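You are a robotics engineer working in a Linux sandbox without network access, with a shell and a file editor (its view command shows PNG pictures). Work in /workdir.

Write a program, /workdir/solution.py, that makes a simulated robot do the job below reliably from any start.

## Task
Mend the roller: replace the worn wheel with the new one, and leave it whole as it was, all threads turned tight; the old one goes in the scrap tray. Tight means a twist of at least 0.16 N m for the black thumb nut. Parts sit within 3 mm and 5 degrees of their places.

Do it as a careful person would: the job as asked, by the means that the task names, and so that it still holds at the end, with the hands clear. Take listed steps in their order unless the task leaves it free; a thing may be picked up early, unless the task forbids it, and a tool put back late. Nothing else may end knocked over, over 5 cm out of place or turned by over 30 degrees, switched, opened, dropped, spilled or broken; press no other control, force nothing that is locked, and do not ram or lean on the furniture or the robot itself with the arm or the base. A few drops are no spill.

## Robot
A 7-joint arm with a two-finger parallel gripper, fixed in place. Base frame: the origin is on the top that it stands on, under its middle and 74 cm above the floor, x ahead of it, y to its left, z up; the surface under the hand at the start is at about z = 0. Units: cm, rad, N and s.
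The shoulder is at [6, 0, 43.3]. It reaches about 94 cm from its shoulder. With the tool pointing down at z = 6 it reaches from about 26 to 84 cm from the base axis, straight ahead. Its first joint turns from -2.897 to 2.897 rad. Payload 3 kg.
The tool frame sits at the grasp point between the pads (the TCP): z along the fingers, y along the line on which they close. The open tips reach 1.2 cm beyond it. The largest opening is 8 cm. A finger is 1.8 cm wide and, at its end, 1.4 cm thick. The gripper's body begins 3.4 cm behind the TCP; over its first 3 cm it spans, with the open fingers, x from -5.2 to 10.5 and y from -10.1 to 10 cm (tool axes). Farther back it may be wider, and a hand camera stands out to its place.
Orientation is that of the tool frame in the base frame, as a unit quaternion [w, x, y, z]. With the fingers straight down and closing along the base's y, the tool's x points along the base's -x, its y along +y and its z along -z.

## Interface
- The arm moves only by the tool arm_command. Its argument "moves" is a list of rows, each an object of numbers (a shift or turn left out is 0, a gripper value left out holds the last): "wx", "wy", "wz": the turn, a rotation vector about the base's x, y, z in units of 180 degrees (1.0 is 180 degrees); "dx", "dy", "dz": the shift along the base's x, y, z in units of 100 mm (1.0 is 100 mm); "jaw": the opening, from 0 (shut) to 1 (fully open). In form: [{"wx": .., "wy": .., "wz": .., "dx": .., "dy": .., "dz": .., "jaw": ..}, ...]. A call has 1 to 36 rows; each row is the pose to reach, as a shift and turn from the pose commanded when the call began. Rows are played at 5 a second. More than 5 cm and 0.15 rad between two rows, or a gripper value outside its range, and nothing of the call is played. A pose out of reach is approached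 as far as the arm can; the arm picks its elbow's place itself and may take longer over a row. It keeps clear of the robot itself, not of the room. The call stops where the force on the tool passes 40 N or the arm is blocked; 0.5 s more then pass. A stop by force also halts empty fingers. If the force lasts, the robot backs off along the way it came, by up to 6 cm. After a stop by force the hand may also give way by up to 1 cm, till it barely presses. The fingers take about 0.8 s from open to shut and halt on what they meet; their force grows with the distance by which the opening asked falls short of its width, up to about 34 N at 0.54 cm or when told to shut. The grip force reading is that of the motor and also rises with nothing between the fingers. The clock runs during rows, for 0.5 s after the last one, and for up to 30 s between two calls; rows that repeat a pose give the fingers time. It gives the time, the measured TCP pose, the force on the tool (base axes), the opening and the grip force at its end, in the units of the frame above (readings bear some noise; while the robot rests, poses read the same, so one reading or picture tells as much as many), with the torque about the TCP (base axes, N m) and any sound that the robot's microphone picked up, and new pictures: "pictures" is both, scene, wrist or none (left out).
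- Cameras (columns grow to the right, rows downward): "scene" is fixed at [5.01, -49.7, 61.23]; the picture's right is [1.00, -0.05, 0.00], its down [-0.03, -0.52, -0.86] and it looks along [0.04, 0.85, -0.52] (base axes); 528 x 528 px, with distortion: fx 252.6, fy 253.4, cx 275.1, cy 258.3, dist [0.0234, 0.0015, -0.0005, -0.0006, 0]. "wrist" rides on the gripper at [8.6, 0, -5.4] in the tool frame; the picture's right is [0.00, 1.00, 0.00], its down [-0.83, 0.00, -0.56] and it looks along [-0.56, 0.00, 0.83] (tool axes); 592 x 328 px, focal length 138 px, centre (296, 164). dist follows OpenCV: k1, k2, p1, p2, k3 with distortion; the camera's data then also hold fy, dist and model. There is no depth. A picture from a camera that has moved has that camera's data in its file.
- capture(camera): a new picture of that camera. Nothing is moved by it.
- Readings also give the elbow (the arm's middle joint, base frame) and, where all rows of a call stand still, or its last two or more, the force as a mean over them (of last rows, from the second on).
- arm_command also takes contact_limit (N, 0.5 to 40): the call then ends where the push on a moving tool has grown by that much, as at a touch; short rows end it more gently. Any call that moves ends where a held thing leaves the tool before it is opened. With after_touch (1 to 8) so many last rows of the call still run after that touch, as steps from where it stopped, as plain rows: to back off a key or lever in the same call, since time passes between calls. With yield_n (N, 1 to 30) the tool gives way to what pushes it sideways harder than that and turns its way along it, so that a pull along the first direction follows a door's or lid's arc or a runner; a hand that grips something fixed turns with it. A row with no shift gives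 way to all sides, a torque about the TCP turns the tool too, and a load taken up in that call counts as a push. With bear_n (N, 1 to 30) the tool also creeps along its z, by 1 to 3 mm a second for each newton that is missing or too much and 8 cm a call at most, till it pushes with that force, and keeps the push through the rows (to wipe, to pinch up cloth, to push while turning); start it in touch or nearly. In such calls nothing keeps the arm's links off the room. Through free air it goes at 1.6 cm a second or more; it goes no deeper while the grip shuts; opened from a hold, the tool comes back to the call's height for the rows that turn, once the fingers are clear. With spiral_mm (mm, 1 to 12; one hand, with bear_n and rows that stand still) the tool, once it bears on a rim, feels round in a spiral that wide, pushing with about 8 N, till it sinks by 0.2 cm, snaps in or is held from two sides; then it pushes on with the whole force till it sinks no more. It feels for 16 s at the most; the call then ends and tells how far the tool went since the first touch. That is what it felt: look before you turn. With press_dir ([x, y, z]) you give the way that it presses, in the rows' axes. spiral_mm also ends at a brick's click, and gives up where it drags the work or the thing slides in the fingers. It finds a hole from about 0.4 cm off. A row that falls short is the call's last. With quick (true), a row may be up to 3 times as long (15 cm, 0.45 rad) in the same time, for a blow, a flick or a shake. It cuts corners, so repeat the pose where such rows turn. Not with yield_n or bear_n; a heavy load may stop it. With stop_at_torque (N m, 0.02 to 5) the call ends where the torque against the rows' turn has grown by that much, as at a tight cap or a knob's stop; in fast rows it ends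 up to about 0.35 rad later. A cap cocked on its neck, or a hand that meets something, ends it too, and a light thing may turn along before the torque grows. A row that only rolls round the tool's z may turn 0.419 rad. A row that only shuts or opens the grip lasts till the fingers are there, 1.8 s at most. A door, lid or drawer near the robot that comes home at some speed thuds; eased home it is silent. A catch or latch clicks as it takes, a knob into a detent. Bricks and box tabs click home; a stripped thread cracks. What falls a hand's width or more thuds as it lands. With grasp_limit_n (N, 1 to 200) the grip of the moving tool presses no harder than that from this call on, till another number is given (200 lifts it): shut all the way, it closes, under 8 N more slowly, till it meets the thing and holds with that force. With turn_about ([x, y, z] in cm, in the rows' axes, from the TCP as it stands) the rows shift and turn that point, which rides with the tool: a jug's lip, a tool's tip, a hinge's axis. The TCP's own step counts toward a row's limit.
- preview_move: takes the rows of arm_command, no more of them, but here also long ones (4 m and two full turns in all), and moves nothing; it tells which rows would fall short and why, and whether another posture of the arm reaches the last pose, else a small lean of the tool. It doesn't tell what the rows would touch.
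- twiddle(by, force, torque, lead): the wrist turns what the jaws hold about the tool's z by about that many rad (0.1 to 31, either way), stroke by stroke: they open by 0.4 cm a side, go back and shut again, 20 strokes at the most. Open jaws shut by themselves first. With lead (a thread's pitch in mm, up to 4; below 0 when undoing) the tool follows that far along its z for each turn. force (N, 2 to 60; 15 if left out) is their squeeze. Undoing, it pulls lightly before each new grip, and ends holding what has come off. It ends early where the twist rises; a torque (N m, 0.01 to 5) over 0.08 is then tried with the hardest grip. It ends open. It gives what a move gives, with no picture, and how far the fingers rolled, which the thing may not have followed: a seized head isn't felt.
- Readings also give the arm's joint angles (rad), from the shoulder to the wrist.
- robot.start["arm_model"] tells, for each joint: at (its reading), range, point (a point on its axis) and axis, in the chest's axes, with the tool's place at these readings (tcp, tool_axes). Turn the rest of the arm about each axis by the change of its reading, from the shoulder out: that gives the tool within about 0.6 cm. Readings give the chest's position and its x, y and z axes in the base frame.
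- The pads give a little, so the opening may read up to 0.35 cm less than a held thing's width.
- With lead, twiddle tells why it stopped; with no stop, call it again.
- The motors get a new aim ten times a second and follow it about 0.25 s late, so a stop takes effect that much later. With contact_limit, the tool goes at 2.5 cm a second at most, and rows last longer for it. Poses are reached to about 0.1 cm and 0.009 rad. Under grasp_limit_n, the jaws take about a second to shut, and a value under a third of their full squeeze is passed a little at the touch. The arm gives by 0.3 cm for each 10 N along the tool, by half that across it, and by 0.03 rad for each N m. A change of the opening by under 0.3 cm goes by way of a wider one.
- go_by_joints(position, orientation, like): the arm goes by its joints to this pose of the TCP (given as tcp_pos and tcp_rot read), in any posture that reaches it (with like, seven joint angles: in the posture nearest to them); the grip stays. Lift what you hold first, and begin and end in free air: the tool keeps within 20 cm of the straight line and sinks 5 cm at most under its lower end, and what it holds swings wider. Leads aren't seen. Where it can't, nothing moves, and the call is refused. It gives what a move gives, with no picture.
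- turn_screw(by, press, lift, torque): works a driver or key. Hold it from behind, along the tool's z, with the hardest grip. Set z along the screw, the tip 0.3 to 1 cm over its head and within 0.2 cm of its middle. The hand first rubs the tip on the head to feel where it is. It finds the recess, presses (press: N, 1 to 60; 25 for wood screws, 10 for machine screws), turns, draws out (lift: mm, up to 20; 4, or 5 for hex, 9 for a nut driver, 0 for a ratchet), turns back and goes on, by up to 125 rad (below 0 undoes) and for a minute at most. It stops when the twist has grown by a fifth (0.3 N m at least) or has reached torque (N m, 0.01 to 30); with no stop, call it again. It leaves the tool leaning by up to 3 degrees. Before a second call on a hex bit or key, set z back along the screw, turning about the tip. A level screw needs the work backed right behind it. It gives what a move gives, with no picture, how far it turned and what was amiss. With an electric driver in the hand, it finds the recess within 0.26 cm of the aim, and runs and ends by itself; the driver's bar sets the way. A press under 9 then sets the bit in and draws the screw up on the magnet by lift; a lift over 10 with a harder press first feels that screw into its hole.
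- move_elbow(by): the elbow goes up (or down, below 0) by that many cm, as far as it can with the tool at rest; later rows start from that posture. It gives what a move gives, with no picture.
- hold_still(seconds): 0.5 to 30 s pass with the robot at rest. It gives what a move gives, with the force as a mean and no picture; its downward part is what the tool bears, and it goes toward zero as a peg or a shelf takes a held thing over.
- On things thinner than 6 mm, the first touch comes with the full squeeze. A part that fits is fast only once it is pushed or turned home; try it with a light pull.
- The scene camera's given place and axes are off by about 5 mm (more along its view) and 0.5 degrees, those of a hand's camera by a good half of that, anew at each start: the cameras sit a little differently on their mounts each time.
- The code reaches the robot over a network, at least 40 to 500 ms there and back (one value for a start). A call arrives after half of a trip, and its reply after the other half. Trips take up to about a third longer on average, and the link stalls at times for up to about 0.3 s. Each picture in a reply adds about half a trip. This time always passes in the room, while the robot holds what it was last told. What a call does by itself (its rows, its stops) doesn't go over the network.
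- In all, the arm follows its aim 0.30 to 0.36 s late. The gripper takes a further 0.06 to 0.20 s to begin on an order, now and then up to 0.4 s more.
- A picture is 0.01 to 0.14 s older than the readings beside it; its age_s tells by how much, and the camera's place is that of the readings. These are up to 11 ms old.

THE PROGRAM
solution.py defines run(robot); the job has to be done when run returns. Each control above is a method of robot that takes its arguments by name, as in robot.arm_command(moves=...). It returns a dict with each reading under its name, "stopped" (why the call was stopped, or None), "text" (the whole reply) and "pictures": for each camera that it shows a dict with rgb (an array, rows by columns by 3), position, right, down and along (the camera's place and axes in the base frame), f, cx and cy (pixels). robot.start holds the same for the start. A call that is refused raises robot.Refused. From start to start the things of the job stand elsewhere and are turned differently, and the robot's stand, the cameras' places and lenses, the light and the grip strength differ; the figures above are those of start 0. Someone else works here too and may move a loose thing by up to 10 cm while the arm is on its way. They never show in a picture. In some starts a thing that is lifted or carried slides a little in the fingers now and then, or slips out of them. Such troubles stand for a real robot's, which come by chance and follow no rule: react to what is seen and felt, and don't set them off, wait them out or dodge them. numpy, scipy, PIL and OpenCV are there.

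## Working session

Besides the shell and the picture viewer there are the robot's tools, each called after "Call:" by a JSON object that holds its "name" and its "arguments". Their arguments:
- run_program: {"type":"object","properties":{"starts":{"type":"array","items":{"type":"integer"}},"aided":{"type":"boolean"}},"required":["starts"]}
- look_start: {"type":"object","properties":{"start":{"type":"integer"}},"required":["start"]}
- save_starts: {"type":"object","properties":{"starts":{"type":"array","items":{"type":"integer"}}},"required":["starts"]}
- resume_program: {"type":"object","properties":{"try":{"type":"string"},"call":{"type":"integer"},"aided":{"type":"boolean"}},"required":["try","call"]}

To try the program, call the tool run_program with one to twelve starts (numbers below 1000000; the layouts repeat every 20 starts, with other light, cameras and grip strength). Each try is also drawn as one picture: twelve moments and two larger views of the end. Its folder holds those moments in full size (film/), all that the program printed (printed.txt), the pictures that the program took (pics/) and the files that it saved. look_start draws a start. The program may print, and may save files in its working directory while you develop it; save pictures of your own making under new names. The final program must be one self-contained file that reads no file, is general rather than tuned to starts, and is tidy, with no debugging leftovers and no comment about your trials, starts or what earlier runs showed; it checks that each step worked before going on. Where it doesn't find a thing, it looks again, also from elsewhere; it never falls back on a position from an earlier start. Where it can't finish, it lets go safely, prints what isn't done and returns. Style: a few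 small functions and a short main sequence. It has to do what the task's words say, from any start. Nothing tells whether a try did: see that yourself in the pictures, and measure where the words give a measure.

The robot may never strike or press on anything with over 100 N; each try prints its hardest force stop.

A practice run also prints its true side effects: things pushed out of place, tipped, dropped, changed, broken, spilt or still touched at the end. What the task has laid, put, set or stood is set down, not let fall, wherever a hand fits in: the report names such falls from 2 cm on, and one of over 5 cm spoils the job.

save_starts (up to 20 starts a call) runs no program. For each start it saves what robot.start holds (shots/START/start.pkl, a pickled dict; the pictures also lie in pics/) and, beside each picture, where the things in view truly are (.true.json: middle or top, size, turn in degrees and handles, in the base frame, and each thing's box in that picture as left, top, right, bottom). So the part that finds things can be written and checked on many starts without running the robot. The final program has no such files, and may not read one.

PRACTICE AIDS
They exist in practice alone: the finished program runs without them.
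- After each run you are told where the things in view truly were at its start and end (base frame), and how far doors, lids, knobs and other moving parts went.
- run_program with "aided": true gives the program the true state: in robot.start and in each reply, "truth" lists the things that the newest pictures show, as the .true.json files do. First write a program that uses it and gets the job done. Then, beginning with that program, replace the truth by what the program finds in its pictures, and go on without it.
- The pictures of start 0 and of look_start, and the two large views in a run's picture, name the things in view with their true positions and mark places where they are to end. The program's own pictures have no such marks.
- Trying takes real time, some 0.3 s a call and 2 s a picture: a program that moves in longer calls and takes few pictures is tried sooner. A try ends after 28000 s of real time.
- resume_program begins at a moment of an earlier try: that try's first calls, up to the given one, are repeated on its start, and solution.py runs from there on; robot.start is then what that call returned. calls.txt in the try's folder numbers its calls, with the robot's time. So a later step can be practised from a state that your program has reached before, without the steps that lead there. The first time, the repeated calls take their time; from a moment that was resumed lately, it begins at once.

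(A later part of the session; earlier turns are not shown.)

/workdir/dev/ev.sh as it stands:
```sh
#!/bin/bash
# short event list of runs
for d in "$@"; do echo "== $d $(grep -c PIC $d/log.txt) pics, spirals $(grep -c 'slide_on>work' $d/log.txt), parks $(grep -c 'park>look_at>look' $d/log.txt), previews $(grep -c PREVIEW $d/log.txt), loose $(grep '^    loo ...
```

```bash
cd /workdir && cat src/a_head.py src/b_view.py src/c_fit.py
```

```text
"""Mend the centring roller: take off nut, collar and worn wheel, fit the new wheel, rebuild.

Lengths are in cm in the robot's base frame, whose z = 0 is the table top; angles are in rad.
"""
from collections import namedtuple
from contextlib import suppress
from functools import lru_cache
from itertools import product

import cv2
import numpy as np
from scipy import ndimage, optimize
from scipy.spatial.transform import Rotation

# Every part is a ring. foot: radius of its lower end (the nut has a hub there); shown: the ends,
# from its middle, of the rim that a camera sees; hole: radius of the differently coloured middle
# of its face; seat: height of its middle on the roller; grip: how far over its middle it is held.
Part = namedtuple("Part", "name colour radius foot height shown hole seat grip")
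NUT = Part("thumb nut", "black", 1.5, 0.7, 1.4, (-0.25, 0.65), 0.0, 11.6, 0.75)
COLLAR = Part("brass collar", "brass", 1.1, 1.1, 1.2, (-0.42, 0.6), 0.0, 10.2, 0.8)
WORN = Part("worn wheel", "faded or black", 2.6, 2.6, 2.6, (-1.15, 1.3), 1.3, 8.3, 1.05)
NEW = WORN._replace(name="new wheel", colour="blue")

Pose = namedtuple("Pose", "centre axis match")
Tray = namedtuple("Tray", "centre yaw match")

TIP = 12.2                           # height of the axle's tip
THREAD = 0.73                        # the nut's way from the start of its thread to its seat
PITCH = 1.25                         # mm
THREAD_TURN = 2 * np.pi * THREAD * 10 / PITCH
ROLLER_BODY = (3.5, 6.8)             # radius and height of what carries the axle
LEDGES = (6.9, 9.6, 10.8)            # heights at which a part may come to rest on the roller
TRAY_SIZE = np.array([13.0, 11.0, 3.0])
TRAY_FLOOR = 0.4
LEAFLET_SLOPE = 0.55                 # how far a leaflet's face recedes for each cm of height
TIGHT = 0.26                         # N m
CARRY = 17.0                         # TCP height at which a held part clears the roller
SURVEY = 32.0                        # TCP height that clears the leaflets too
PLAY = 1.6                           # how much wider than a part the fingers open
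TRIES = 8
CELL = 0.4                           # grid step of the top views
UP = np.array([0.0, 0.0, 1.0])
UNKNOWN = np.zeros(3)                # the axis of a part that may lie any way

HAND = [((-2.6, 2.6), (-10.1, 10.1), (-9.4, -3.4)),      # palm, as spans along the tool's x, y and z
        ((-4.5, 4.5), (-10.2, 10.2), (-12.0, -9.4)),     # plate
        ((-6.0, 6.0), (-6.0, 6.0), (-28.0, -12.0)),      # wrist
        ((-5.2, 0.0), (-1.7, 1.7), (-9.4, -4.4)),        # bracket
        ((0.0, 10.8), (-1.3, 1.3), (-9.4, -4.8))]        # camera


class Setback(Exception):
    """A step went wrong in a way that another try may mend."""


class Slip(Setback):
    """The held part has left the fingers."""


class Trouble(Exception):
    """The job cannot go on."""


# ---------------------------------------------------------------- pictures

def ramp(value, zero, one):
    return np.clip((value - zero) / (one - zero), 0, 1)


def contrast(image):
    """How far each pixel is above what lies round it."""
    return image + 2.5 - cv2.medianBlur(np.uint8(np.clip(64 * (image + 2.5), 0, 255)), 61) / 64


def gripper_white(rgb):
    """The colour in which the gripper's white body shows at the foot of a wrist picture."""
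    rows, cols = rgb.shape[:2]
    return np.median(rgb[int(0.9 * rows):, cols // 4:3 * cols // 4], (0, 1))


def colour_maps(rgb, white, clear):
    """How much each pixel has each colour of the job (0 to 1), judged against this white and the table."""
    shade = (np.float32(rgb) + 4) / np.float32(white + 4)
    level = np.log(shade)
    light = level.mean(-1)
    blue = level[..., 2] - level[..., 0]
    green = level[..., 1] - (level[..., 0] + level[..., 2]) / 2
    calm_blue, calm_green = (cv2.GaussianBlur(c, (0, 0), 1.0) for c in (blue, green))
    bluish = ramp(calm_blue, 0.09, 0.16) * ramp(calm_blue, 0.55, 0.42)
    table_greens = calm_green[bluish * clear * ramp(light, -0.7, -0.5) > 0.9]
    greener = calm_green - (np.median(table_greens) if len(table_greens) > 2000 else 0.02)
    faded = bluish * ramp(greener, -0.012, -0.035)
    glossy_black = ramp(contrast(light), -0.38, -0.58) * ramp(calm_blue, 0.22, 0.12)
    black = np.maximum(ramp(light, -0.7, -1.1), glossy_black) * ramp(abs(calm_blue), 0.5, 0.25)
    brassy = ramp(blue, 0.1, -0.35) * ramp(green, 0.03, 0.09) * ramp(calm_green, 0.36, 0.28)
    return {
        "light": shade.mean(-1),
        "black": black,
        "blue": ramp(blue, 0.35, 0.8),
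        "brass": brassy * ramp(abs(contrast(blue)), 0.12, 0.28),
        "yellow": ramp(blue, -0.2, -0.6) * ramp(green, 0.05, 0.15),
        "faded": faded,
        "faded or black": np.maximum(faded, black),
        "table": bluish * ramp(greener, -0.04, -0.015) * ramp(light, -0.9, -0.7),
    }


def lattice(x, y, z):
    return np.array([[a, b, c] for a in x for b in y for c in z], float)


def grid(middle, reach, height, step=CELL):
    steps = np.arange(-reach, reach + step / 2, step)
    x, y = np.meshgrid(middle[0] + steps, middle[1] + steps, indexing="ij")
    return np.dstack([x, y, np.full_like(x, height)])


def distance(points, place):
    """Distance seen from above."""
    return np.linalg.norm(points[..., :2] - place[:2], axis=-1)


def finger_points(gap, side):
    pad = lattice((-0.9, 0.9), side * (gap / 2 + np.array([0.0, 1.4])), (-0.9, 1.2))
    stem = lattice((-1.1, 1.1), side * (gap / 2 + np.array([0.3, 2.8])), (-3.4,))
    return np.vstack([pad, stem])


class View:
    """A wrist picture as colour maps; hiding: the solids, in the tool frame, that block the sight."""

    def __init__(self, picture, tool_pos, tool_rot, mount, white, hiding):
        self.picture, self.tool_pos, self.tool_rot = picture, tool_pos, tool_rot
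        self.set_mount(mount)
        hidden = np.zeros(picture["rgb"].shape[:2], np.uint8)
        hidden[int(0.8 * len(hidden)):] = 1
        for solid in hiding:
            outline = self.project(tool_pos + tool_rot.apply(solid))
            cv2.fillConvexPoly(hidden, cv2.convexHull(np.int32(outline.round())), 1)
        self.clear = 1 - np.float32(cv2.dilate(hidden, np.ones((9, 9))))
        self.maps = colour_maps(picture["rgb"], white, self.clear)

    def set_mount(self, mount):
        """mount: the camera's place in the tool frame, then the turn by which its given axes are off."""
        given = np.array([self.picture[name] for name in ("right", "down", "along")]).T
        self.place = self.tool_pos + self.tool_rot.apply(mount[:3])
        self.axes = given @ Rotation.from_rotvec(mount[3:]).as_matrix()

    def project(self, points):
        seen, pic = (points - self.place) @ self.axes, self.picture
        return pic["f"] * seen[..., :2] / np.maximum(seen[..., 2:], 1e-3) + [pic["cx"] - 0.5, pic["cy"] - 0.5]

    def sample(self, colour, points):
        """That colour at a grid of points in space; 0 where the camera doesn't show them."""
        pixels = np.float32(np.clip(self.project(points), -9, 9999))
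        image = self.clear if colour is None else self.clear * self.maps[colour]
        return cv2.remap(image, pixels, None, cv2.INTER_LINEAR)


def ring_kernel(inner, outer, step=CELL):
    reach = int(outer / step) + 1
    radius = step * np.hypot(*np.mgrid[-reach:reach + 1, -reach:reach + 1])
    return np.uint8((radius >= inner) & (radius <= outer))


def ring_mean(top_view, inner, outer, step=CELL):
    ring = ring_kernel(inner, outer, step)
    return cv2.filter2D(top_view, -1, ring / ring.sum())


def best_cell(score):
    return np.unravel_index(score.argmax(), score.shape)


def solve(residuals, start):
    return optimize.least_squares(lambda change: residuals(start + change), np.zeros(len(start)), x_scale=0.1,
                                  loss="soft_l1", f_scale=0.4, xtol=1e-3, ftol=1e-4, max_nfev=25).x + start


# ---------------------------------------------------------------- finding the parts

CIRCLE = np.array([[np.cos(a), np.sin(a)] for a in np.linspace(0, 2 * np.pi, 48, endpoint=False)])


def square_to(axis):
    """Two unit vectors at right angles to the axis and to each other."""
    return np.linalg.svd(axis[None])[2][1:]


def rims(centre, axis, radius, levels):
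    rim = centre + radius * CIRCLE @ square_to(axis)
    return np.vstack([rim + level * axis for level in levels])


def depth(part, axis):
    """How far a part with this axis reaches below its middle."""
    edges = (part.radius, part.height / 2), (part.radius, part.shown[0]), (part.foot, -part.height / 2)
    return max(radius * np.hypot(*axis[:2]) - level * axis[2] for radius, level in edges)


def underside(part, pose):
    return pose.centre[2] - depth(part, pose.axis)


def tilt(part, axis, up=UP):
    """The angle by which a part is off its right way up; only the nut has a wrong one."""
    cosine = up @ axis
    return np.arccos(np.clip(cosine if part == NUT else abs(cosine), -1, 1))


def outside(reaches, shape):
    """Distance in px from the convex outline of the shape, below 0 inside.

    reaches: how far each pixel lies along each direction of CIRCLE."""
    return (reaches - (CIRCLE @ shape.T).max(1, keepdims=True)).max(0)


class Patch:
    """The pixels round a part in one view, to compare with the part drawn at a trial pose."""

    def __init__(self, view, part, centre, axis, border):
        self.view, self.part = view, part
        shape = view.project(rims(centre, axis, part.radius, part.shown))
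        size = view.clear.shape[::-1]
        low, high = (np.clip(np.int32(b), 0, size) for b in (shape.min(0) - border, shape.max(0) + border + 1))
        cols, rows = pixels = np.mgrid[low[0]:high[0], low[1]:high[1]].reshape(2, -1)
        keep = (view.clear[rows, cols] > 0) & (outside(CIRCLE @ pixels, shape) < border)
        self.reaches = CIRCLE @ pixels[:, keep]
        self.seen = view.maps[part.colour][rows[keep], cols[keep]]
        self.area = cv2.contourArea(cv2.convexHull(np.float32(shape)))

    def drawn(self, centre, axis, swell):
        """How much the part covers each pixel; swell: the px by which blur moves its edge outward."""
        def cover(radius, levels, margin):
            shape = self.view.project(rims(centre, axis, radius, levels))
            return 0.5 - 0.5 * np.tanh(outside(self.reaches, shape) - margin)

        part = self.part
        drawn = cover(part.radius, part.shown, swell)
        if part.foot < part.radius:
            drawn = np.maximum(drawn, cover(part.foot, (-part.height / 2, 0.0), swell))
        if part.hole:
            drawn *= 1 - cover(part.hole, [np.sign(axis @ (self.view.place - centre)) * part.height / 2], -swell)
        return drawn

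    def match(self, centre, axis, swell=0.0):
        """Overlap of the drawn and the seen part, 0 to 1; 0 where it is mostly out of sight."""
        drawn = self.drawn(centre, axis, swell)
        if drawn.sum() <= 0.4 * self.area:
            return 0.0
        return np.minimum(drawn, self.seen).sum() / np.maximum(drawn, self.seen).sum()


def fit_part(part, views, centre, axis=UP, spread=(2, 2, 0.6), slant=0.2):
    """The pose that explains the views best, near a guess that is good to about these spreads.

    Only a wheel shows its slant well enough; the small parts keep theirs and may only turn."""
    scale = np.r_[spread, slant, slant, 0.4]
    sideways = square_to(axis) if part.hole else np.array([np.cross(UP, axis), np.zeros(3)])

    def unpack(values):
        change = values * np.minimum(scale, 1)
        up = axis + change[3:5] @ sideways
        return centre + change[:3], up / np.linalg.norm(up), 1.4 * np.tanh(change[5])

    def residuals(values):
        errors = [patch.drawn(*unpack(values)) - patch.seen for patch in patches]
        return np.concatenate(errors + [0.5 * values / np.maximum(scale, 1)])

    values = np.zeros(6)
    for border in (7, 3):
        patches = [Patch(view, part, *unpack(values)[:2], border) for view in views]
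        values = solve(residuals, values)
    middle, up, swell = unpack(values)
    return Pose(middle, up, min(Patch(view, part, middle, up, 4).match(middle, up, swell) for view in views))


def fit_loose(part, views, foot, expected):
    """Fit a part that lies about on this point, flat, on its side or upside down; expected: its likely axis."""
    axes = [UP] + [np.r_[way, 0.0] for way in CIRCLE[:24:6]]
    if part == NUT:
        axes += [-axis for axis in axes]
    poses = [fit_part(part, views, foot + UP * depth(part, axis), axis) for axis in axes]
    return max(poses, key=lambda pose: pose.match + 0.04 * np.cos(tilt(part, pose.axis, expected))
               - 0.15 * abs(underside(part, pose) - foot[2]))


def likeness(view, part, points):
    """For each point of a level grid, how well the top of the part lying there would show."""
    top = view.sample(part.colour, points)
    return ring_mean(top, 1.1 * part.hole, 0.85 * part.radius) - ring_mean(top, part.radius + 0.4, part.radius + 1.2)


def peaks(score, points, least):
    """The places of the local maxima of a top view, the highest first."""
    tops = (score == ndimage.maximum_filter(score, int(4 / CELL))) & (score > least)
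    return points[tops][np.argsort(-score[tops])]


# ---------------------------------------------------------------- finding the roller and the tray

def spot_roller(views, near):
    """The place where at least two views show the black nut over the worn wheel, or None."""
    points, wheel_tops = grid(near, 28, TIP), grid(near, 28, WORN.seat + WORN.height / 2)
    scores = [np.minimum(likeness(view, NUT, points),
                         1.5 * ring_mean(view.sample("faded", wheel_tops), 1.7, WORN.radius)) for view in views]
    for place in peaks(np.sort(scores, 0)[-2], points, 0.2):
        tips = [tip for tip in (axle_tip(view, place) for view in views) if tip is not None]
        if len(tips) >= 2:
            return np.median(tips, 0)[:2]
    return None


def axle_tip(view, near):
    """Where the view shows the axle's bright tip in the dark nut, close to this place; or None."""
    step = 0.05
    points = grid(near, 3.5, TIP, step)
    light = view.sample("light", points)
    shine = ring_mean(light, 0, 0.25, step) - cv2.dilate(light, ring_kernel(0.8, 1.1, step))
    shine[distance(points, near) > 2] = 0
    best = best_cell(shine)
    if shine[best] < 0.08:
        return None
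    weight = ramp(light, light[best] - 0.7 * shine[best], light[best] - 0.2 * shine[best])
    weight *= distance(points, points[best]) < 0.7
    return np.tensordot(weight, points, 2) / weight.sum()


def calibrate(views, near, mount):
    """The axle's place and the camera's true mount, from views of the tip from several sides."""
    scale = np.array([1, 1, 1, 0.02, 0.02, 0.02])
    tips = [axle_tip(view, near) for view in views]
    sightings = [(view, view.project(tip)) for view, tip in zip(views, tips) if tip is not None]

    def misses(values):
        for view in views:
            view.set_mount(mount + values[2:] * scale)
        return np.ravel([view.project(np.r_[near + values[:2], TIP]) - pixel for view, pixel in sightings])

    values = solve(lambda values: np.r_[misses(values), values[2:]], np.zeros(8))
    if np.sum(np.abs(misses(values)).reshape(-1, 2).max(1) < 1.0) < len(views) - 1:
        raise Setback("the views of the axle disagree")
    return near + values[:2], mount + values[2:] * scale


def tray_outline(points, centre, yaw):
    """Distance of the points from the outer rim of a tray standing so; below 0 inside."""
    axes = np.array([[np.cos(yaw), np.sin(yaw)], [-np.sin(yaw), np.cos(yaw)]])
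    return (np.abs((points[..., :2] - centre) @ axes.T) - TRAY_SIZE[:2] / 2).max(-1)


def find_tray(view, near, reach):
    """The best place for the yellow tray within reach of this place; its match is about 1 if seen whole."""
    foot, rim = grid(near, reach + 9, 0.0), grid(near, reach + 9, TRAY_SIZE[2])
    yellow, shown = (np.minimum(view.sample(colour, foot), view.sample(colour, rim)) for colour in ("yellow", None))
    found = []
    for yaw in np.arange(0, np.pi, np.pi / 18):
        edge = tray_outline(grid((0, 0), 24 * CELL, 0.0), np.zeros(2), yaw)
        inside, around = np.float32(edge < 0), np.float32((edge > 0) & (edge < 1.5))
        score = (cv2.filter2D(yellow, -1, inside - around) - 0.3 * cv2.filter2D(shown - yellow, -1, inside))
        found.append(Tray(foot[best_cell(score)][:2], yaw, score.max() / inside.sum()))
    tray = max(found, key=lambda tray: tray.match)
    edge = (abs(tray_outline(foot, tray.centre, tray.yaw)) < 2) & (shown > 0.9)

    def misses(change):
        outline = tray_outline(foot[edge], tray.centre + change[:2], tray.yaw + change[2] / 6)
        return np.r_[0.5 - 0.5 * np.tanh(outline / 0.3) - yellow[edge], 0.3 * change]

    change = solve(misses, np.zeros(3))
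    return Tray(tray.centre + change[:2], tray.yaw + change[2] / 6, tray.match)
```

```bash
cd /workdir && cat src/d_bench.py src/e_arm.py
```

```text
# ---------------------------------------------------------------- room for the hand

def clearance(free):
    return CELL * ndimage.distance_transform_edt(free)


def bearing(place):
    return np.arctan2(place[1], place[0])


def at_height(place, height):
    return np.r_[place[:2], height]


def down(yaw, lean=0.0):
    """Fingers down, their tips leaning toward yaw; the camera is on the side away from yaw."""
    return Rotation.from_euler("yz", [np.pi - lean, yaw])


def erect(rot):
    """This orientation without its lean."""
    return down(bearing(rot.apply([0, 1, 0])) - np.pi / 2)


@lru_cache
def hand_shape(gap):
    """The hand in the tool frame: its boxes (spans along x, y, z), and points on them."""
    boxes = HAND + [((-0.9, 0.9), side * (gap / 2 + np.array([0.0, thick])), span) for side in (-1, 1)
                    for thick, span in ((1.4, (-0.9, 1.2)), (2.1, (-2.2, -0.9)), (2.8, (-3.4, -2.2)))]
    return np.array(boxes), np.vstack([lattice(*(np.linspace(*span, 3) for span in box)) for box in boxes])


def by_faces(axis):
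    """Whether the fingers close on the faces of a part, not on its rim; axis: in the tool frame."""
    return abs(axis[1]) > 0.7


def width(part, axis=UP):
    return part.height if by_faces(axis) else 2 * part.radius


def grasp_point(part, pose, rot, offset):
    """The TCP that takes the part this far off the pads' middle, the tips just off what it lies on."""
    tcp, fingers = pose.centre - rot.apply([offset, 0, part.grip]), rot.apply(UP)
    tips = (tcp + rot.apply(finger_points(0.0, 1)))[:, 2].min()
    return tcp + fingers / fingers[2] * max(0.0, max(0.0, underside(part, pose)) + 0.25 - tips)


def rest_point(part, held, rot, foot):
    """The TCP at which a part, whose pose in the tool frame is held, stands on this point."""
    return foot + UP * depth(part, rot.apply(held.axis)) - rot.apply(held.centre)


def cheapest_first(ways):
    return [way[1:] for way in sorted(ways, key=lambda way: way[0])]


TURNS = np.arange(-12, 12) * np.pi / 12          # of the hand, from facing away from the base
QUARTERS = (0.0, 1.6, 3.1, -1.6)
GRASP_LEANS = (0.0, 0.2, 0.4, -0.3, -0.6, -0.8)
REST_LEANS = np.arange(-21, 7) * 0.05
REST_UPS = np.array([down(0.0, lean).inv().apply(UP) for lean in REST_LEANS])


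class Bench:
    """What stands round the roller. room: how far each place is from walls, leaflets and edges."""

    def __init__(self, views, axle, tray):
        self.axle, self.tray, self.stack = axle, tray, [WORN, COLLAR, NUT]
        self.points = grid(axle, 52, 0.0)
        bare = np.max([view.sample("table", self.points) for view in views], 0) > 0.5
        patches, _ = ndimage.label(cv2.morphologyEx(np.uint8(bare), cv2.MORPH_OPEN, ring_kernel(0, 0.9)))
        bare = patches == np.bincount(patches[patches > 0], minlength=2).argmax()
        low = bare | (distance(self.points, axle) < 7) | (tray_outline(self.points, tray.centre, tray.yaw) < 1)
        self.room = clearance(clearance(~low) < 7) - 7
        self.handy = 22 - abs(distance(self.points, np.zeros(2)) - 54)
        self.yard = self.free_place(bare, axle, 9)
        self.look_alikes = {part: self.coloured_like(part, views) for part in self.stack}

    def coloured_like(self, part, views):
        """Top view of what has the colour of a part that is still on the roller, thin edges aside."""
        seen, shown = (sum(view.sample(colour, self.points + UP) for view in views) for colour in (part.colour, None))
        alike = (seen > 0.5 * shown + 0.2) & (distance(self.points, self.axle) > 8)
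        return clearance(clearance(alike) < 0.7) < 1.7

    def room_at(self, points):
        cells = (np.atleast_2d(points)[:, :2] - self.points[0, 0, :2]) / CELL
        return ndimage.map_coordinates(self.room, cells.T, order=1, mode="nearest")

    def free_place(self, bare, near, wanted):
        """A place of bare table, near this one, where the hand can work all round."""
        space = np.minimum.reduce([clearance(bare), self.room - 7, distance(self.points, self.axle) - 10, self.handy])
        best = best_cell(np.minimum(space, wanted) - 0.3 * distance(self.points, near))
        if space[best] < 3:
            raise Setback("there is no free place on the table")
        return self.points[best]

    def turning_place(self, near):
        """The nearest place over which the hand can turn and lean."""
        away = np.where((self.room > 11.5) & (self.handy > 4), distance(self.points, near), np.inf)
        return near if away.min() < 1 else self.points[best_cell(-away)]

    def solids(self):
        """Points on the roller, on the parts that it bears, and on the tray's walls."""
        foot, yaw = at_height(self.axle, 0.0), Rotation.from_rotvec(self.tray.yaw * UP)
        walls = np.c_[CIRCLE / abs(CIRCLE).max(1, keepdims=True), np.ones(len(CIRCLE))] * TRAY_SIZE / [2, 2, 1]
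        walls = at_height(self.tray.centre, 0.0) + yaw.apply(walls)
        columns = [ROLLER_BODY, (0.4, TIP)] + [(part.radius, part.seat + part.height / 2) for part in self.stack]
        return np.vstack([walls, walls - 1.5 * UP] + [rims(foot, UP, radius, top - np.arange(0, 7, 2))[::2]
                                                      for radius, top in columns])

    def crowding(self, tcp, rot, gap, view):
        """A cost for the hand coming near to what stands here, or down on what the view shows lying about.

        What bounds the room may be a leaflet, which leans back, or a wall, which doesn't."""
        boxes, points = hand_shape(gap)
        beyond = abs(rot.inv().apply(self.solids() - tcp)[:, None] - boxes.mean(-1)) - np.ptp(boxes, axis=-1) / 2
        points = tcp + rot.apply(points)
        room, heights = self.room_at(points), points[:, 2]
        gaps = np.array([beyond.max(-1).min(), (room + LEAFLET_SLOPE * heights).min(), room.min()])
        tips = np.array([tcp + rot.apply(finger_points(gap, side)[1:8:2]) for side in (-1, 1)])
        under_tips = np.mean(view.sample(None, tips) - view.sample("table", tips) + 3 * view.sample("blue", tips))
        ground, low = points[None] * [1, 1, 0] + UP, (heights < 3.6) & (distance(points, tcp) > 6.5)
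        under_body = (view.sample(None, ground) - view.sample("table", ground))[0] @ low
        return np.maximum(0, 1 - gaps) ** 2 @ [3, 3, 0.15] + 0.4 * under_tips + 0.3 * under_body

    def holds(self, part, pose, view):
        """All ways (TCP, orientation) to take a part from this pose and get it level, the best first."""
        ways = []
        for turn, lean in product(TURNS, GRASP_LEANS):
            rot = down(bearing(pose.centre) + turn, lean)
            axis = rot.inv().apply(pose.axis)
            askew = min(axis[1] ** 2, 1 - axis[1] ** 2)
            cost = 8 * askew + 3 * tilt(part, axis, REST_UPS).min() + 1.2 * abs(lean) + 0.05 * abs(turn)
            placings = []
            for offset in (0.0, -0.5, 0.5):
                tcp = grasp_point(part, pose, rot, offset)
                weak = 0.6 * abs(offset) + 2.5 * (pose.centre - tcp) @ rot.apply(UP)
                placings.append((cost + weak + self.crowding(tcp, rot, width(part, axis) + PLAY, view), tcp, rot))
            ways.append(min(placings, key=lambda way: way[0]))
        return cheapest_first(ways)

    def rests(self, part, held, foot, view):
        """All ways (TCP, orientation) to set a held part on this point as level as may be, the best first."""
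        gap, ways = width(part, held.axis) + PLAY, []
        for lean in REST_LEANS[np.argsort(tilt(part, held.axis, REST_UPS) + 0.1 * abs(REST_LEANS))]:
            rot = down(0.0, lean)
            if (rest_point(part, held, rot, np.zeros(3)) + rot.apply(hand_shape(gap)[1]))[:, 2].min() > -0.4:
                break
        for turn in TURNS:
            rot = down(bearing(foot) + turn, lean)
            tcp = rest_point(part, held, rot, foot)
            ways.append((self.crowding(tcp, rot, gap, view) + 0.05 * abs(turn), tcp, rot))
        return cheapest_first(ways)


# ---------------------------------------------------------------- the arm

class Arm:
    """Moves to poses of the base frame, and notices when what it holds is gone. aim: the commanded pose."""

    def __init__(self, robot):
        self.robot, self.held, self.held_width, self.whites = robot, None, 0.0, []
        self.read(robot.start)
        self.roll_middle = np.mean(robot.start["arm_model"]["range"][-1])
        camera = robot.start["pictures"]["wrist"]["position"]
        self.mount = np.r_[self.rot.inv().apply(camera - self.pos), 0, 0, 0]

    def read(self, reply, aim=None):
        """Take in a reply; aim: the pose now commanded, if the call has run as it was given."""
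        self.reply, self.stopped, self.gap = reply, reply["stopped"] or "", reply["finger_gap"]
        self.pos = np.array(reply["tcp_pos"], float)
        self.rot = Rotation.from_quat(np.roll(reply["tcp_rot"], -1))
        if aim is not None and "on the row's line" in self.stopped:
            way = aim[0] - self.aim[0]
            self.aim = self.aim[0] + way * (way @ (self.pos - self.aim[0])) / max(way @ way, 1e-9), self.aim[1]
        elif aim is None or self.stopped or "out of reach" in reply["text"]:
            self.aim = self.pos, self.rot
        else:
            self.aim = aim
        if self.held and ("left the tool" in self.stopped or not self.grips(self.held_width)):
            part, self.held = self.held, None
            raise Slip(f"the {part.name} left the fingers")

    def grips(self, span):
        return abs(self.gap + 0.1 - span) < 0.5 and self.reply["grip_force"] > 5

    def path(self, stops, step, turn_step=0.13):
        """Poses from the commanded one through these stops, round the way that the wrist can turn."""
        poses, roll = [], self.reply["joint angles"][-1]
        for (start, start_rot), (pos, rot) in zip([self.aim] + stops, stops):
            change = rot * start_rot.inv()
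            spin = 2 * np.arctan2(*change.as_quat()[2:])
            roll += bearing(pos) - bearing(start) - spin
            whole_turns = 2 * np.pi * np.round((roll - self.roll_middle) / (2 * np.pi))
            spin, roll = spin + whole_turns, roll - whole_turns
            swing = (Rotation.from_rotvec(-spin * UP) * change).as_rotvec()
            count = int(max(np.linalg.norm(pos - start) / step, (abs(spin) + np.linalg.norm(swing)) / turn_step)) + 1
            poses += [(start + (pos - start) * t, Rotation.from_rotvec(spin * t * UP) * Rotation.from_rotvec(swing * t)
                       * start_rot) for t in np.arange(1, count + 1) / count]
        return poses

    def rows(self, poses):
        start, start_rot = self.aim
        return [dict(zip(("dx", "dy", "dz", "wx", "wy", "wz"),
                         map(float, np.r_[(pos - start) / 10, (rot * start_rot.inv()).as_rotvec() / np.pi])))
                for pos, rot in poses]

    def reaches(self, stops):
        return "every row is in reach" in self.robot.preview_move(moves=self.rows(self.path(stops, 15.0, 0.5)))["text"]

    def feel(self, pos, rot=None, step=3.0, **options):
        """Move straight to a pose; tell whether something stopped the tool on the way."""
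        poses = self.path([(pos, self.aim[1] if rot is None else rot)], step)
        poses += poses[-1:] * 2
        while poses:
            leg, poses = poses[:23], poses[23:]
            self.read(self.robot.arm_command(moves=self.rows(leg), **options), leg[-1])
            if self.aim is not leg[-1]:
                break
        return bool(self.stopped)

    def move(self, pos, rot=None, step=3.0, **options):
        """Move through free air. A slow move that ends off its aim shows that the aim has drifted."""
        if self.feel(pos, rot, step, **options):
            raise Setback(f"the hand was stopped: {self.stopped}")
        miss = np.linalg.norm(self.pos - pos)
        if miss > (0.18 if step <= 0.5 else 0.8):
            self.aim = self.pos, self.aim[1]
        if miss > 0.8 or (rot is not None and (rot * self.rot.inv()).magnitude() > 0.1):
            raise Setback("the hand fell short of its aim")

    def rise(self, height, **options):
        if self.aim[0][2] < height - 0.1:
            self.move(at_height(self.aim[0], height), **options)

    def straighten(self, place):
        """Raise an elbow that has sunk aside; turn back a wrist that has turned over, high over this place."""
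        if abs(self.reply["joint angles"][2]) > 0.6:
            self.read(self.robot.move_elbow(by=30), self.aim)
        if abs(self.reply["joint angles"][4]) > 2.3:
            self.feel(at_height(self.aim[0], 24))
            with suppress(self.robot.Refused):
                self.read(self.robot.go_by_joints(position=at_height(place, SURVEY).tolist(),
                                                  orientation=np.roll(down(bearing(place)).as_quat(), 1).tolist(),
                                                  like=[float(bearing(place)), 0.2, 0.0, 2.2, 0.0, 0.7, 0.0]))

    def work(self, control, **options):
        """Run a control that moves the tool by itself; gives the reason why it stopped."""
        self.read(control(**options))
        return self.stopped

    def open(self, gap):
        self.held = None
        self.read(self.robot.arm_command(moves=[{"jaw": min(1.0, gap / 8)}]), self.aim)

    def close_on(self, part, span):
        self.read(self.robot.arm_command(moves=[{"jaw": 0.0}], grasp_limit_n=25), self.aim)
        if self.stopped or not self.grips(span):
            self.open(max(span, self.gap) + PLAY)
            raise Setback(f"the fingers missed the {part.name}")
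        self.held, self.held_width = part, span

    def look(self):
        hiding = [finger_points(self.gap, side) for side in (-1, 1)]
        if self.held:
            hiding.append(rims(np.zeros(3), UP, self.held.radius + 0.6, (-0.3, self.held.height + 0.8)))
        picture = self.robot.capture(camera="wrist")["pictures"]["wrist"]
        if self.pos[2] > TIP:
            self.whites.append(gripper_white(picture["rgb"]))
        return View(picture, self.pos, self.rot, self.mount, np.median(self.whites, 0), hiding)

    def look_from(self, place, height, turn=0.0):
        self.move(at_height(place, height), down(bearing(place) + turn))
        return self.look()
```

```bash
cd /workdir && cat src/f_job.py
```

```text
# ---------------------------------------------------------------- looking round

def locate_tray(arm):
    """Look round from where the hand is, then from either side of it, till the tray shows."""
    arm.rise(SURVEY)
    start = bearing(arm.pos)
    for side in (0.0, 0.5, -0.5):
        place = 48 * np.array([np.cos(start + side), np.sin(start + side)]) if side else arm.pos
        for turn in (0.0, 1.3, -1.3):
            view = arm.look_from(place, max(SURVEY, arm.aim[0][2]), turn)
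            tray = find_tray(view, place, 50)
            if tray.match > 0.55:
                return tray, view
    raise Setback("the scrap tray is nowhere to be seen")


def locate_roller(arm, tray):
    """Look from several places by the tray till the roller shows; gives its place and the views."""
    views = []
    for nearer, turn in ((0.9, 0.0), (1.0, 0.8), (1.0, -0.8), (0.8, 1.2), (0.8, -1.2), (0.9, 3.0)):
        views.append(arm.look_from(nearer * tray.centre, SURVEY, turn))
        axle = spot_roller(views, tray.centre) if len(views) > 1 else None
        if axle is not None:
            return axle, views
    raise Setback("the roller is nowhere to be seen")


def survey(arm):
    """Find tray and roller, calibrate the camera on the axle, and map the table."""
    tray, first_view = locate_tray(arm)
    axle, by_tray = locate_roller(arm, tray)
    stations = ((SURVEY, 3.0), (SURVEY, 1.0), (22, 0.0), (14.5, -1.5), (14.5, 1.6), (14.5, 0.0))
    by_axle = [arm.look_from(axle, height, turn) for height, turn in stations]
    axle, arm.mount = calibrate(by_axle, axle, arm.mount)
    return Bench([first_view] + by_tray + by_axle, axle, find_tray(by_tray[0], tray.centre, 10))


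def persist(arm, step):
    """Run a step, and begin it anew after each setback."""
    for _ in range(TRIES):
        try:
            return step()
        except (Setback, arm.robot.Refused) as setback:
            reason = str(setback)
            print(f"Setback: {reason}.")
    raise Trouble(reason)


# ---------------------------------------------------------------- handling the parts

class Job:
    """The steps of the repair. Each raises Setback where its check fails."""

    def __init__(self, arm, bench):
        self.arm, self.bench = arm, bench
        self.upright = down(bearing(bench.axle))
        self.last = {part: Pose(self.on_axle(part.seat), UP, 1.0) for part in (NUT, COLLAR, WORN, NEW)}
        self.in_hand = None              # pose of the held part in the tool frame
        self.tried = []                  # poses of the hand at which taking or putting has just failed

    def on_axle(self, height):
        return at_height(self.bench.axle, height)

    def route(self, place, rot, height):
        """The stops on the way to this height over a place: above the roller, turning where there is room."""
        start, start_rot = self.arm.aim
        stops = [(start, start_rot), (place, rot)]
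        if (rot * start_rot.inv()).magnitude() > 0.05:
            first, second = self.bench.turning_place(start), self.bench.turning_place(place)
            stops[1:1] = [(first, start_rot), (first, erect(start_rot)), (second, erect(rot)), (second, rot)]
        cruise = max(CARRY, height, start[2])
        stops = [(at_height(pos, cruise), turned) for pos, turned in stops] + [(at_height(place, height), rot)]
        return [(pos, turned) for (pos, turned), before in zip(stops, [self.arm.aim] + stops)
                if np.linalg.norm(pos - before[0]) > 0.1 or (turned * before[1].inv()).magnitude() > 0.005]

    def travel(self, place, rot, height=CARRY):
        for stop in self.route(place, rot, height):
            self.arm.move(*stop)

    def look_at(self, place, height=CARRY, turn=0.0):
        place = self.bench.turning_place(place)
        self.arm.straighten(self.bench.yard)
        self.travel(place, down(bearing(place) + turn), height)
        return self.arm.look()

    def first_in_reach(self, ways):
        """The first untried one of these poses (TCP, orientation) in reach, with some to spare if that can be."""
        for old_tcp, old_rot in self.tried:
            ways = [(tcp, rot) for tcp, rot in ways
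                    if distance(tcp, old_tcp) > 2 or (rot * old_rot.inv()).magnitude() > 0.3]
        for spare, (tcp, rot) in product((0.015, 0.0), ways):
            nearer, farther = (1 - spare) * tcp - 20 * spare * UP, (1 + spare) * tcp
            if self.arm.reaches(self.route(tcp, rot, tcp[2]) + [(nearer, rot), (farther, rot)]):
                self.tried.append((tcp, rot))
                return tcp, rot
        raise Setback("the place is out of reach")

    # ------------------------------------------------------------ finding

    def vantages(self, part):
        """Views for a search: from over the part's last place first, then from all round."""
        bench, last = self.bench, self.last[part].centre
        yield self.look_at(last)
        for place, height in ((last, 24), (bench.yard, 24), (bench.axle, SURVEY), (bench.tray.centre, 24)):
            for turn in QUARTERS:
                yield self.look_at(place, height, turn)

    def footings(self, part, view):
        """Points on which the view suggests that the part lies: on the table, then on the roller."""
        bench, last = self.bench, self.last[part].centre
        tops = bench.points + UP * (part.height + 0.2)
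        score = likeness(view, part, tops) - 0.005 * distance(tops, last)
        score[(bench.room < 0.3) | bench.look_alikes.get(part, False)] = 0
        feet = [at_height(top, 0.0) for top in peaks(score, tops, 0.15)[:4]]
        for level in LEDGES:
            tops = grid(bench.axle, 6, level + part.height)
            score = likeness(view, part, tops) * (distance(tops, bench.axle) < 3)
            feet += [at_height(top, level) for top in peaks(score, tops, 0.3)]
        return feet

    def inspect(self, part, foot):
        """Look at a place from side after side; gives the pose that two views agree on best, and these."""
        views, found = [self.look_at(foot)], []
        for turn in np.roll(QUARTERS, -1):
            views = [views[-1], self.look_at(foot, CARRY, turn)]
            found.append((fit_loose(part, views, foot, self.last[part].axis), views))
            if found[-1][0].match > 0.7:
                break
        return max(found, key=lambda pair: pair[0].match)

    def find(self, part):
        """The part's pose and the views that show it. The longer the search, the poorer a match will do."""
        half = UP * part.height / 2
        for looks, view in enumerate(self.vantages(part)):
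            guesses = [fit_part(part, [view], foot + half, UP, (2, 2, 0)) for foot in self.footings(part, view)]
            guesses.sort(key=lambda guess: 0.02 * distance(guess.centre, self.last[part].centre) - guess.match)
            for guess in [guess for guess in guesses if guess.match > 0.4][:3]:
                pose, views = self.inspect(part, guess.centre - half)
                borne = self.bench.room_at(pose.centre) > 0 and abs(pose.centre[2] - guess.centre[2]) < 3.6
                if borne and pose.match > max(0.55, 0.65 - 0.02 * looks):
                    self.last[part] = pose
                    return pose, views
        raise Setback(f"the {part.name} is nowhere to be seen")

    # ------------------------------------------------------------ taking

    def grip(self, part, pose):
        """Shut the fingers, which centre the part between them, and note how it sits."""
        to_tool, unmoved = self.arm.rot.inv(), np.array([1, 0, 1])
        axis = to_tool.apply(pose.axis.round() if abs(pose.axis[2]) > 0.998 else pose.axis)
        axis *= 1 - unmoved if by_faces(axis) else unmoved
        self.arm.close_on(part, width(part, axis))
        self.in_hand = Pose(to_tool.apply(pose.centre - self.arm.pos) * unmoved, axis / np.linalg.norm(axis), 1.0)
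        self.tried = []

    def pick_up(self, part, pose, views):
        """Take a loose part, after a last look from close by."""
        arm = self.arm
        tcp, rot = self.first_in_reach(self.bench.holds(part, pose, views[-1]))
        offset = rot.inv().apply(pose.centre - tcp)[0]
        self.travel(tcp, rot)
        arm.open(width(part, rot.inv().apply(pose.axis)) + PLAY)
        arm.move(tcp + 4 * UP, contact_limit=8)
        close = arm.look()
        seen = fit_part(part, views + [close], pose.centre, pose.axis, (0.5, 0.5, 0.5))
        if seen.match > max(0.6, pose.match - 0.12):
            pose = seen
        elif close.sample("table", grid(pose.centre, 0.6 * part.radius, pose.centre[2], 0.2)).mean() > 0.25:
            raise Setback(f"the {part.name} is no longer where it lay")
        tcp = grasp_point(part, pose, rot, offset)
        arm.move(tcp + 3 * UP, step=0.5, contact_limit=8)
        if arm.feel(tcp, step=0.3, contact_limit=5):
            if arm.pos[2] > tcp[2] + 0.45:
                raise Setback(f"the fingers met something beside the {part.name}")
            arm.rise(arm.pos[2] + 0.25)
        self.grip(part, pose)
        arm.rise(tcp[2] + 3, step=1.0)

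    def unscrew(self):
        for _ in range(8):
            said = self.arm.work(self.arm.robot.twiddle, by=-31, force=20, lead=-PITCH)
            if "come off" in said:
                return
            if said:
                raise Setback(f"unscrewing stopped: {said}")
        raise Setback("the nut does not come off")

    def take_off(self, part, pose):
        """Draw a part off the axle; the nut is unscrewed first."""
        arm, middle = self.arm, max(part.seat, pose.centre[2])
        self.travel(self.bench.axle, self.upright)
        arm.open(width(part) + PLAY + 0.6)
        arm.move(self.on_axle(middle + part.grip + 2), contact_limit=8)
        arm.move(self.on_axle(middle + part.grip), step=0.4, contact_limit=8)
        self.bench.stack = [other for other in self.bench.stack if other != part]
        if part == NUT:
            self.unscrew()
            middle = arm.pos[2] - part.grip
        self.grip(part, Pose(self.on_axle(middle), np.copysign(UP, pose.axis[2]), 1.0))
        arm.move(self.on_axle(TIP + part.height / 2 + part.grip + 1), step=0.5, contact_limit=20)

    def fetch(self, part):
        """Take the part from wherever it is. Held aslant, it is put down flatter and taken anew."""
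        for _ in range(5):
            pose, views = (self.last[part], []) if part in self.bench.stack else self.find(part)
            if distance(pose.centre, self.bench.axle) < 0.6 and pose.centre[2] > ROLLER_BODY[1]:
                self.take_off(part, pose)
            else:
                self.pick_up(part, pose, views)
            if tilt(part, self.upright.apply(self.in_hand.axis)) < 0.07:
                return
            self.park(part)
        raise Setback(f"the {part.name} does not come to lie flat")

    # ------------------------------------------------------------ putting

    def hover(self, part, foot, view):
        """Bring the held part over this point; gives the TCP at which it will stand on it."""
        tcp, rot = self.first_in_reach(self.bench.rests(part, self.in_hand, foot, view))
        self.travel(tcp, rot)
        self.arm.move(tcp + 5 * UP, contact_limit=5)
        return tcp

    def set_down(self, part, tcp):
        """Lower the held part till it touches, with the TCP about here, and let go."""
        arm = self.arm
        arm.move(tcp + 1.6 * UP, step=0.5, contact_limit=5)
        if not arm.feel(tcp - 1.5 * UP, step=0.2, contact_limit=3):
            raise Setback(f"nothing bears the {part.name}")
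        self.last[part] = Pose(arm.pos + arm.rot.apply(self.in_hand.centre), arm.rot.apply(self.in_hand.axis), 1.0)
        self.tried = []
        arm.open(arm.held_width + 1.2)
        arm.rise(arm.pos[2] + 4, step=1.0)

    def park(self, part):
        """Set the held part down on bare table."""
        bench = self.bench
        view = self.look_at(bench.yard)
        place = bench.free_place(view.sample("table", bench.points) > 0.5, bench.yard, 5.5)
        self.set_down(part, self.hover(part, place, view))

    def look_at_tray(self):
        """A view that shows the tray, whose place is noted anew."""
        for height, turn in product((CARRY, SURVEY), QUARTERS):
            view = self.look_at(self.bench.tray.centre, height, turn)
            tray = find_tray(view, self.bench.tray.centre, 14)
            if tray.match > 0.4:
                self.bench.tray = tray
                return view
        raise Setback("the scrap tray is out of sight")

    def is_scrapped(self, view):
        tray = self.bench.tray
        tops = grid(tray.centre, 10, TRAY_FLOOR + WORN.height)
        return np.max(likeness(view, WORN, tops) * (tray_outline(tops, tray.centre, tray.yaw) < -2)) > 0.4

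    def scrap(self, part):
        """Set the held wheel down in the middle of the tray, and see that it lies there."""
        for _ in range(4):
            view = self.look_at_tray()
            middle = at_height(self.bench.tray.centre, TRAY_FLOOR)
            tcp = self.hover(part, middle, view)
            if distance(find_tray(self.arm.look(), middle, 14).centre, middle) < 1.2:
                self.set_down(part, tcp)
                if self.is_scrapped(self.arm.look()):
                    return
                break
        raise Setback(f"the {part.name} is not lying in the tray")

    def slide_on(self, part, middle):
        """Bring the held part over the axle and feel it down till its middle is at this height."""
        arm, rot = self.arm, self.upright
        home = rest_point(part, self.in_hand, rot, self.on_axle(middle - part.height / 2))
        self.travel(home, rot)
        arm.move(rest_point(part, self.in_hand, rot, self.on_axle(TIP + 0.9)), step=0.5)
        arm.feel(home - 0.6 * UP, step=0.2, contact_limit=3)
        for attempt, spiral in enumerate((2.5, 3, 5, 7, 3)):
            if arm.pos[2] < home[2] + 0.5 and (attempt > 0 or part != NUT):
                break
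            arm.work(arm.robot.arm_command, moves=[{}] * 3, bear_n=8, spiral_mm=spiral)
        if distance(arm.pos, home) > 0.9 or arm.pos[2] > home[2] + 0.5:
            raise Setback(f"the {part.name} does not go on the axle")
        if part == NUT and arm.pos[2] < home[2] - 0.42:
            self.in_hand = self.in_hand._replace(axis=-self.in_hand.axis)
            raise Setback("the nut slides over its thread, as it does when upside down")
        self.last[part] = Pose(self.on_axle(middle), UNKNOWN, 0.0)
        arm.open(width(part) + PLAY)

    def tighten(self):
        """Run the nut down its thread till the twist is reached, and once more to be sure."""
        arm, turned, stops = self.arm, 0.0, 0
        for lift in (0.8, 0.0):
            arm.move(self.on_axle(NUT.seat + THREAD + NUT.grip + lift), step=0.3)
        while stops < 2:
            said = arm.work(arm.robot.twiddle, by=2 if stops else 31, force=20, lead=PITCH, torque=TIGHT)
            turned += abs(arm.reply["fingers rolled"])
            stops = stops + 1 if "rose to the torque" in said else 0
            if (said and not stops) or turned > 2 * THREAD_TURN:
                raise Setback("the nut does not take on its thread")

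    def mount(self, part):
        """Put the held part on the axle, the nut tight, and see that it sits at its height."""
        self.slide_on(part, part.seat + (THREAD if part == NUT else 0.0))
        if part == NUT:
            self.tighten()
        self.arm.move(self.on_axle(14.5), step=0.5)
        pose = fit_part(part, [self.arm.look()], self.on_axle(part.seat), UP, (0, 0, 1), 0)
        if pose.match < 0.4 or abs(pose.centre[2] - part.seat) > (0.3 if part == NUT else 0.5):
            raise Setback(f"the {part.name} is not in its seat")
        self.bench.stack.append(part)

    # ------------------------------------------------------------ whole steps

    def clear_hand(self):
        self.arm.straighten(self.bench.yard)
        self.arm.rise(CARRY, step=1.5)
        if self.arm.held:
            self.park(self.arm.held)

    def shift(self, part, deliver):
        try:
            self.clear_hand()
            self.fetch(part)
            deliver(self, part)
        except Slip:
            self.last[part] = Pose(self.arm.pos, UNKNOWN, 0.0)
            self.arm.open(width(part) + PLAY)
            self.arm.robot.hold_still(seconds=2)
            raise

    def confirm_scrap(self):
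        """See that the worn wheel still lies in the tray, and put it back if it does not."""
        self.clear_hand()
        if not self.is_scrapped(self.look_at_tray()):
            self.shift(WORN, Job.scrap)


# ---------------------------------------------------------------- the repair

STEPS = (("take off the thumb nut", NUT, Job.park),
         ("take off the collar", COLLAR, Job.park),
         ("put the worn wheel in the scrap tray", WORN, Job.scrap),
         ("fit the new wheel", NEW, Job.mount),
         ("fit the collar", COLLAR, Job.mount),
         ("screw the thumb nut on tight", NUT, Job.mount))


def withdraw(arm):
    """Lower anything still held till it is borne, let go, and lift the hand clear."""
    if arm.held:
        arm.held = None
        arm.feel(at_height(arm.aim[0], 1.0), step=0.3, contact_limit=3)
        arm.open(min(8, arm.gap + 1.5))
    arm.rise(SURVEY)


def run(robot):
    arm, to_do = Arm(robot), list(STEPS)
    try:
        job = Job(arm, persist(arm, lambda: survey(arm)))
        while to_do:
            persist(arm, lambda: job.shift(*to_do[0][1:]))
            to_do.pop(0)
        to_do.append(("make sure that the worn wheel lies in the scrap tray",))
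        persist(arm, job.confirm_scrap)
        print("Done: the new wheel is on, the nut is tight and the worn wheel is in the scrap tray.")
    except Trouble as trouble:
        print(f"Stopped, as {trouble}. Not done: {'; '.join(step[0] for step in to_do)}.")
    try:
        persist(arm, lambda: withdraw(arm))
    except Trouble as trouble:
        print(f"The hand is not clear, as {trouble}.")
```

```bash
cd /workdir && dev/ev.sh runs/028_* && ls runs/028_start44 runs/028_start44/film && cat dev/ev2.sh && cat dev/tail.py
```

```text
== runs/028_start40 39 pics, spirals 2, parks 3, previews 9, loose 11/0.86 0/0.91 0/0.83 0/0.83 0/0.88 , seats 8.3/0.89 10.13/0.58 11.65/0.80 , rolled 37.419
PRINT Setback: the brass collar is no longer where it lay.
== runs/028_start41 30 pics, spirals 2, parks 2, previews 6, loose 174/0.88 0/0.82 0/0.88 , seats 8.23/0.89 10.1/0.59 11.6/0.78 , rolled 38.45
== runs/028_start42 34 pics, spirals 2, parks 2, previews 7, loose 174/0.90 0/0.86 0/0.84 0/0.90 , seats 8.29/0.89 10.07/0.64 11.64/0.82 , rolled 37.716
PRINT Setback: the brass collar is no longer where it lay.
== runs/028_start43 30 pics, spirals 3, parks 2, previews 6, loose 173/0.89 0/0.78 0/0.89 , seats 8.24/0.90 9.99/0.62 11.65/0.81 , rolled 37.402
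== runs/028_start44 50 pics, spirals 2, parks 2, previews 11, loose 91/0.79 90/0.80 96/0.79 2/0.82 0/0.91 2/0.91 0/0.73 0/0.90 , seats 8.22/0.89 10./0.63 11.63/0.81 , rolled 38.031
PRINT Setback: the worn wheel left the fingers.
PRINT Setback: the fingers missed the worn wheel.
PRINT Setback: the fingers missed the worn wheel.
PRINT Setback: the worn wheel left the fingers.
PRINT Setback: the new wheel left the fingers.
== runs/028_start46 32 pics, spirals 3, parks 2, previews 6, loose 174/0.89 0/0.84 0/0.88 , seats 8.27/0.89 10.02/0.64 11.69/0.81 , rolled 37.436
== runs/028_start48 37 pics, spirals 2, parks 3, previews 21, loose 1/0.89 1/0.90 0/0.84 0/0.89 , seats 8.28/0.89 10.12/0.56 11.63/0.80 , rolled 38.361
== runs/028_start49 30 pics, spirals 2, parks 2, previews 6, loose 174/0.88 0/0.86 0/0.90 , seats 8.25/0.89 9.94/0.65 11.67/0.81 , rolled 37.978
== runs/028_start50 35 pics, spirals 2, parks 3, previews 8, loose 15/0.91 1/0.91 0/0.83 0/0.88 , seats 8.3/0.88 10.07/0.63 11.66/0.78 , rolled 37.385
== runs/028_start51 36 pics, spirals 3, parks 2, previews 6, loose 0/0.64 0/0.63 0/0.64 0/0.65 174/0.88 0/0.73 0/0.88 , seats 8.26/0.88 10.03/0.56 11.66/0.80 , rolled 38.1
PRINT Setback: the brass collar left the fingers.
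== runs/028_start52 30 pics, spirals 3, parks 2, previews 6, loose 174/0.88 0/0.86 0/0.90 , seats 8.31/0.89 10.09/0.61 11.61/0.79 , rolled 37.717
== runs/028_start53 30 pics, spirals 2, parks 2, previews 6, loose 0/0.89 0/0.73 0/0.87 , seats 8.34/0.88 10.2/0.54 11.66/0.79 , rolled 38.031
runs/028_start44:
calls.txt
film
film.png
log.pkl
log.txt
pics
printed.txt
solution.py

runs/028_start44/film:
00_0s.png
01_21s.png
02_42s.png
03_229s.png
04_271s.png
05_321s.png
06_380s.png
07_449s.png
08_526s.png
09_617s.png
10_755s.png
11_885s.png
#!/bin/bash
grep -E "HOOK|PRINT|^    loose|close_on [0-9]|set_down>open|part .* 3 |part [a-z ]* 3 " $1/log.txt | sed 's/fetch>pick_up>//; s/ axle.*//; s/PRINT Setback/SB/; s/the fingers //; s/F \[.*//' | cut -c1-130


# ======== dev harness
import pickle as _pk, sys as _sys, traceback as _tb, time as _time, builtins as _bi
_LOG = []; _F = open("log.txt", "w")
def _note(*a): _bi.print(*a, file=_F, flush=True)
def print(*a): _note("PRINT", *a); _bi.print(*a)
class _Spy:
    def __init__(s, r):
        s._r = r; s.start = r.start; s.Refused = r.Refused; s.n = 0; s._keep("start", {}, r.start, "")
    def _keep(s, name, kw, rep, where):
        d = dict(rep); d["pictures"] = {k: dict(v, rgb=cv2.imencode(".png", v["rgb"])[1]) for k, v in (rep.get("pictures") or {}).items()}
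        _LOG.append((name, kw, d, where))
    def __getattr__(s, name):
        f = getattr(s._r, name)
        def call(**kw):
            st = [x.name for x in _tb.extract_stack()[:-1] if x.filename == _tb.extract_stack()[-1].filename]
            where = ">".join(x for x in st if x not in ("run", "_run", "<module>", "feel", "move", "shift", "persist", "<lambda>", "g", "call"))
            rep = _HOOK(s._r, name, kw, st, f) if _HOOK else f(**kw)
            s.n += 1; s._keep(name, kw, rep, where)
            if name == "preview_move": _note(s.n, where, "PREVIEW", rep["text"][:300].replace("\n", " | "))
            elif name == "capture": _note(s.n, where, "PIC")
            else: _note(s.n, where, name if name != "arm_command" else len(kw["moves"]), rep["clock"], rep["tcp_pos"], "gap", rep["finger_gap"], "F", rep["wrist_force"], rep.get("fingers rolled", ""), (rep["stopped"] or "")[:60])
            return rep
        return call
def _wrap(name):
    f = globals()[name]
    def g(*a, **k):
        r = f(*a, **k)
        if name in ("fit_part", "fit_loose"): _note("    " + name[4:], a[0].name, len(a[1]), r.centre.round(2), "tilt %.0f match %.2f" % (np.degrees(np.arccos(np.clip(r.axis[2], -1, 1))), r.match)) if name == "fit_loose" or not any(x.name == "fit_loose" for x in _tb.extract_stack()) else None
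        else: _note("    " + name, r)
        return r
    globals()[name] = g
for _n in ("fit_part", "fit_loose", "find_tray", "calibrate", "spot_roller"): _wrap(_n)
_HOOK = None
_run = run
def run(robot):
    np.set_printoptions(precision=2, suppress=True, linewidth=200)
    try: _run(_Spy(robot))
    except Exception: _note(_tb.format_exc()); raise
    finally: _pk.dump(_LOG, open("log.pkl", "wb"))
```

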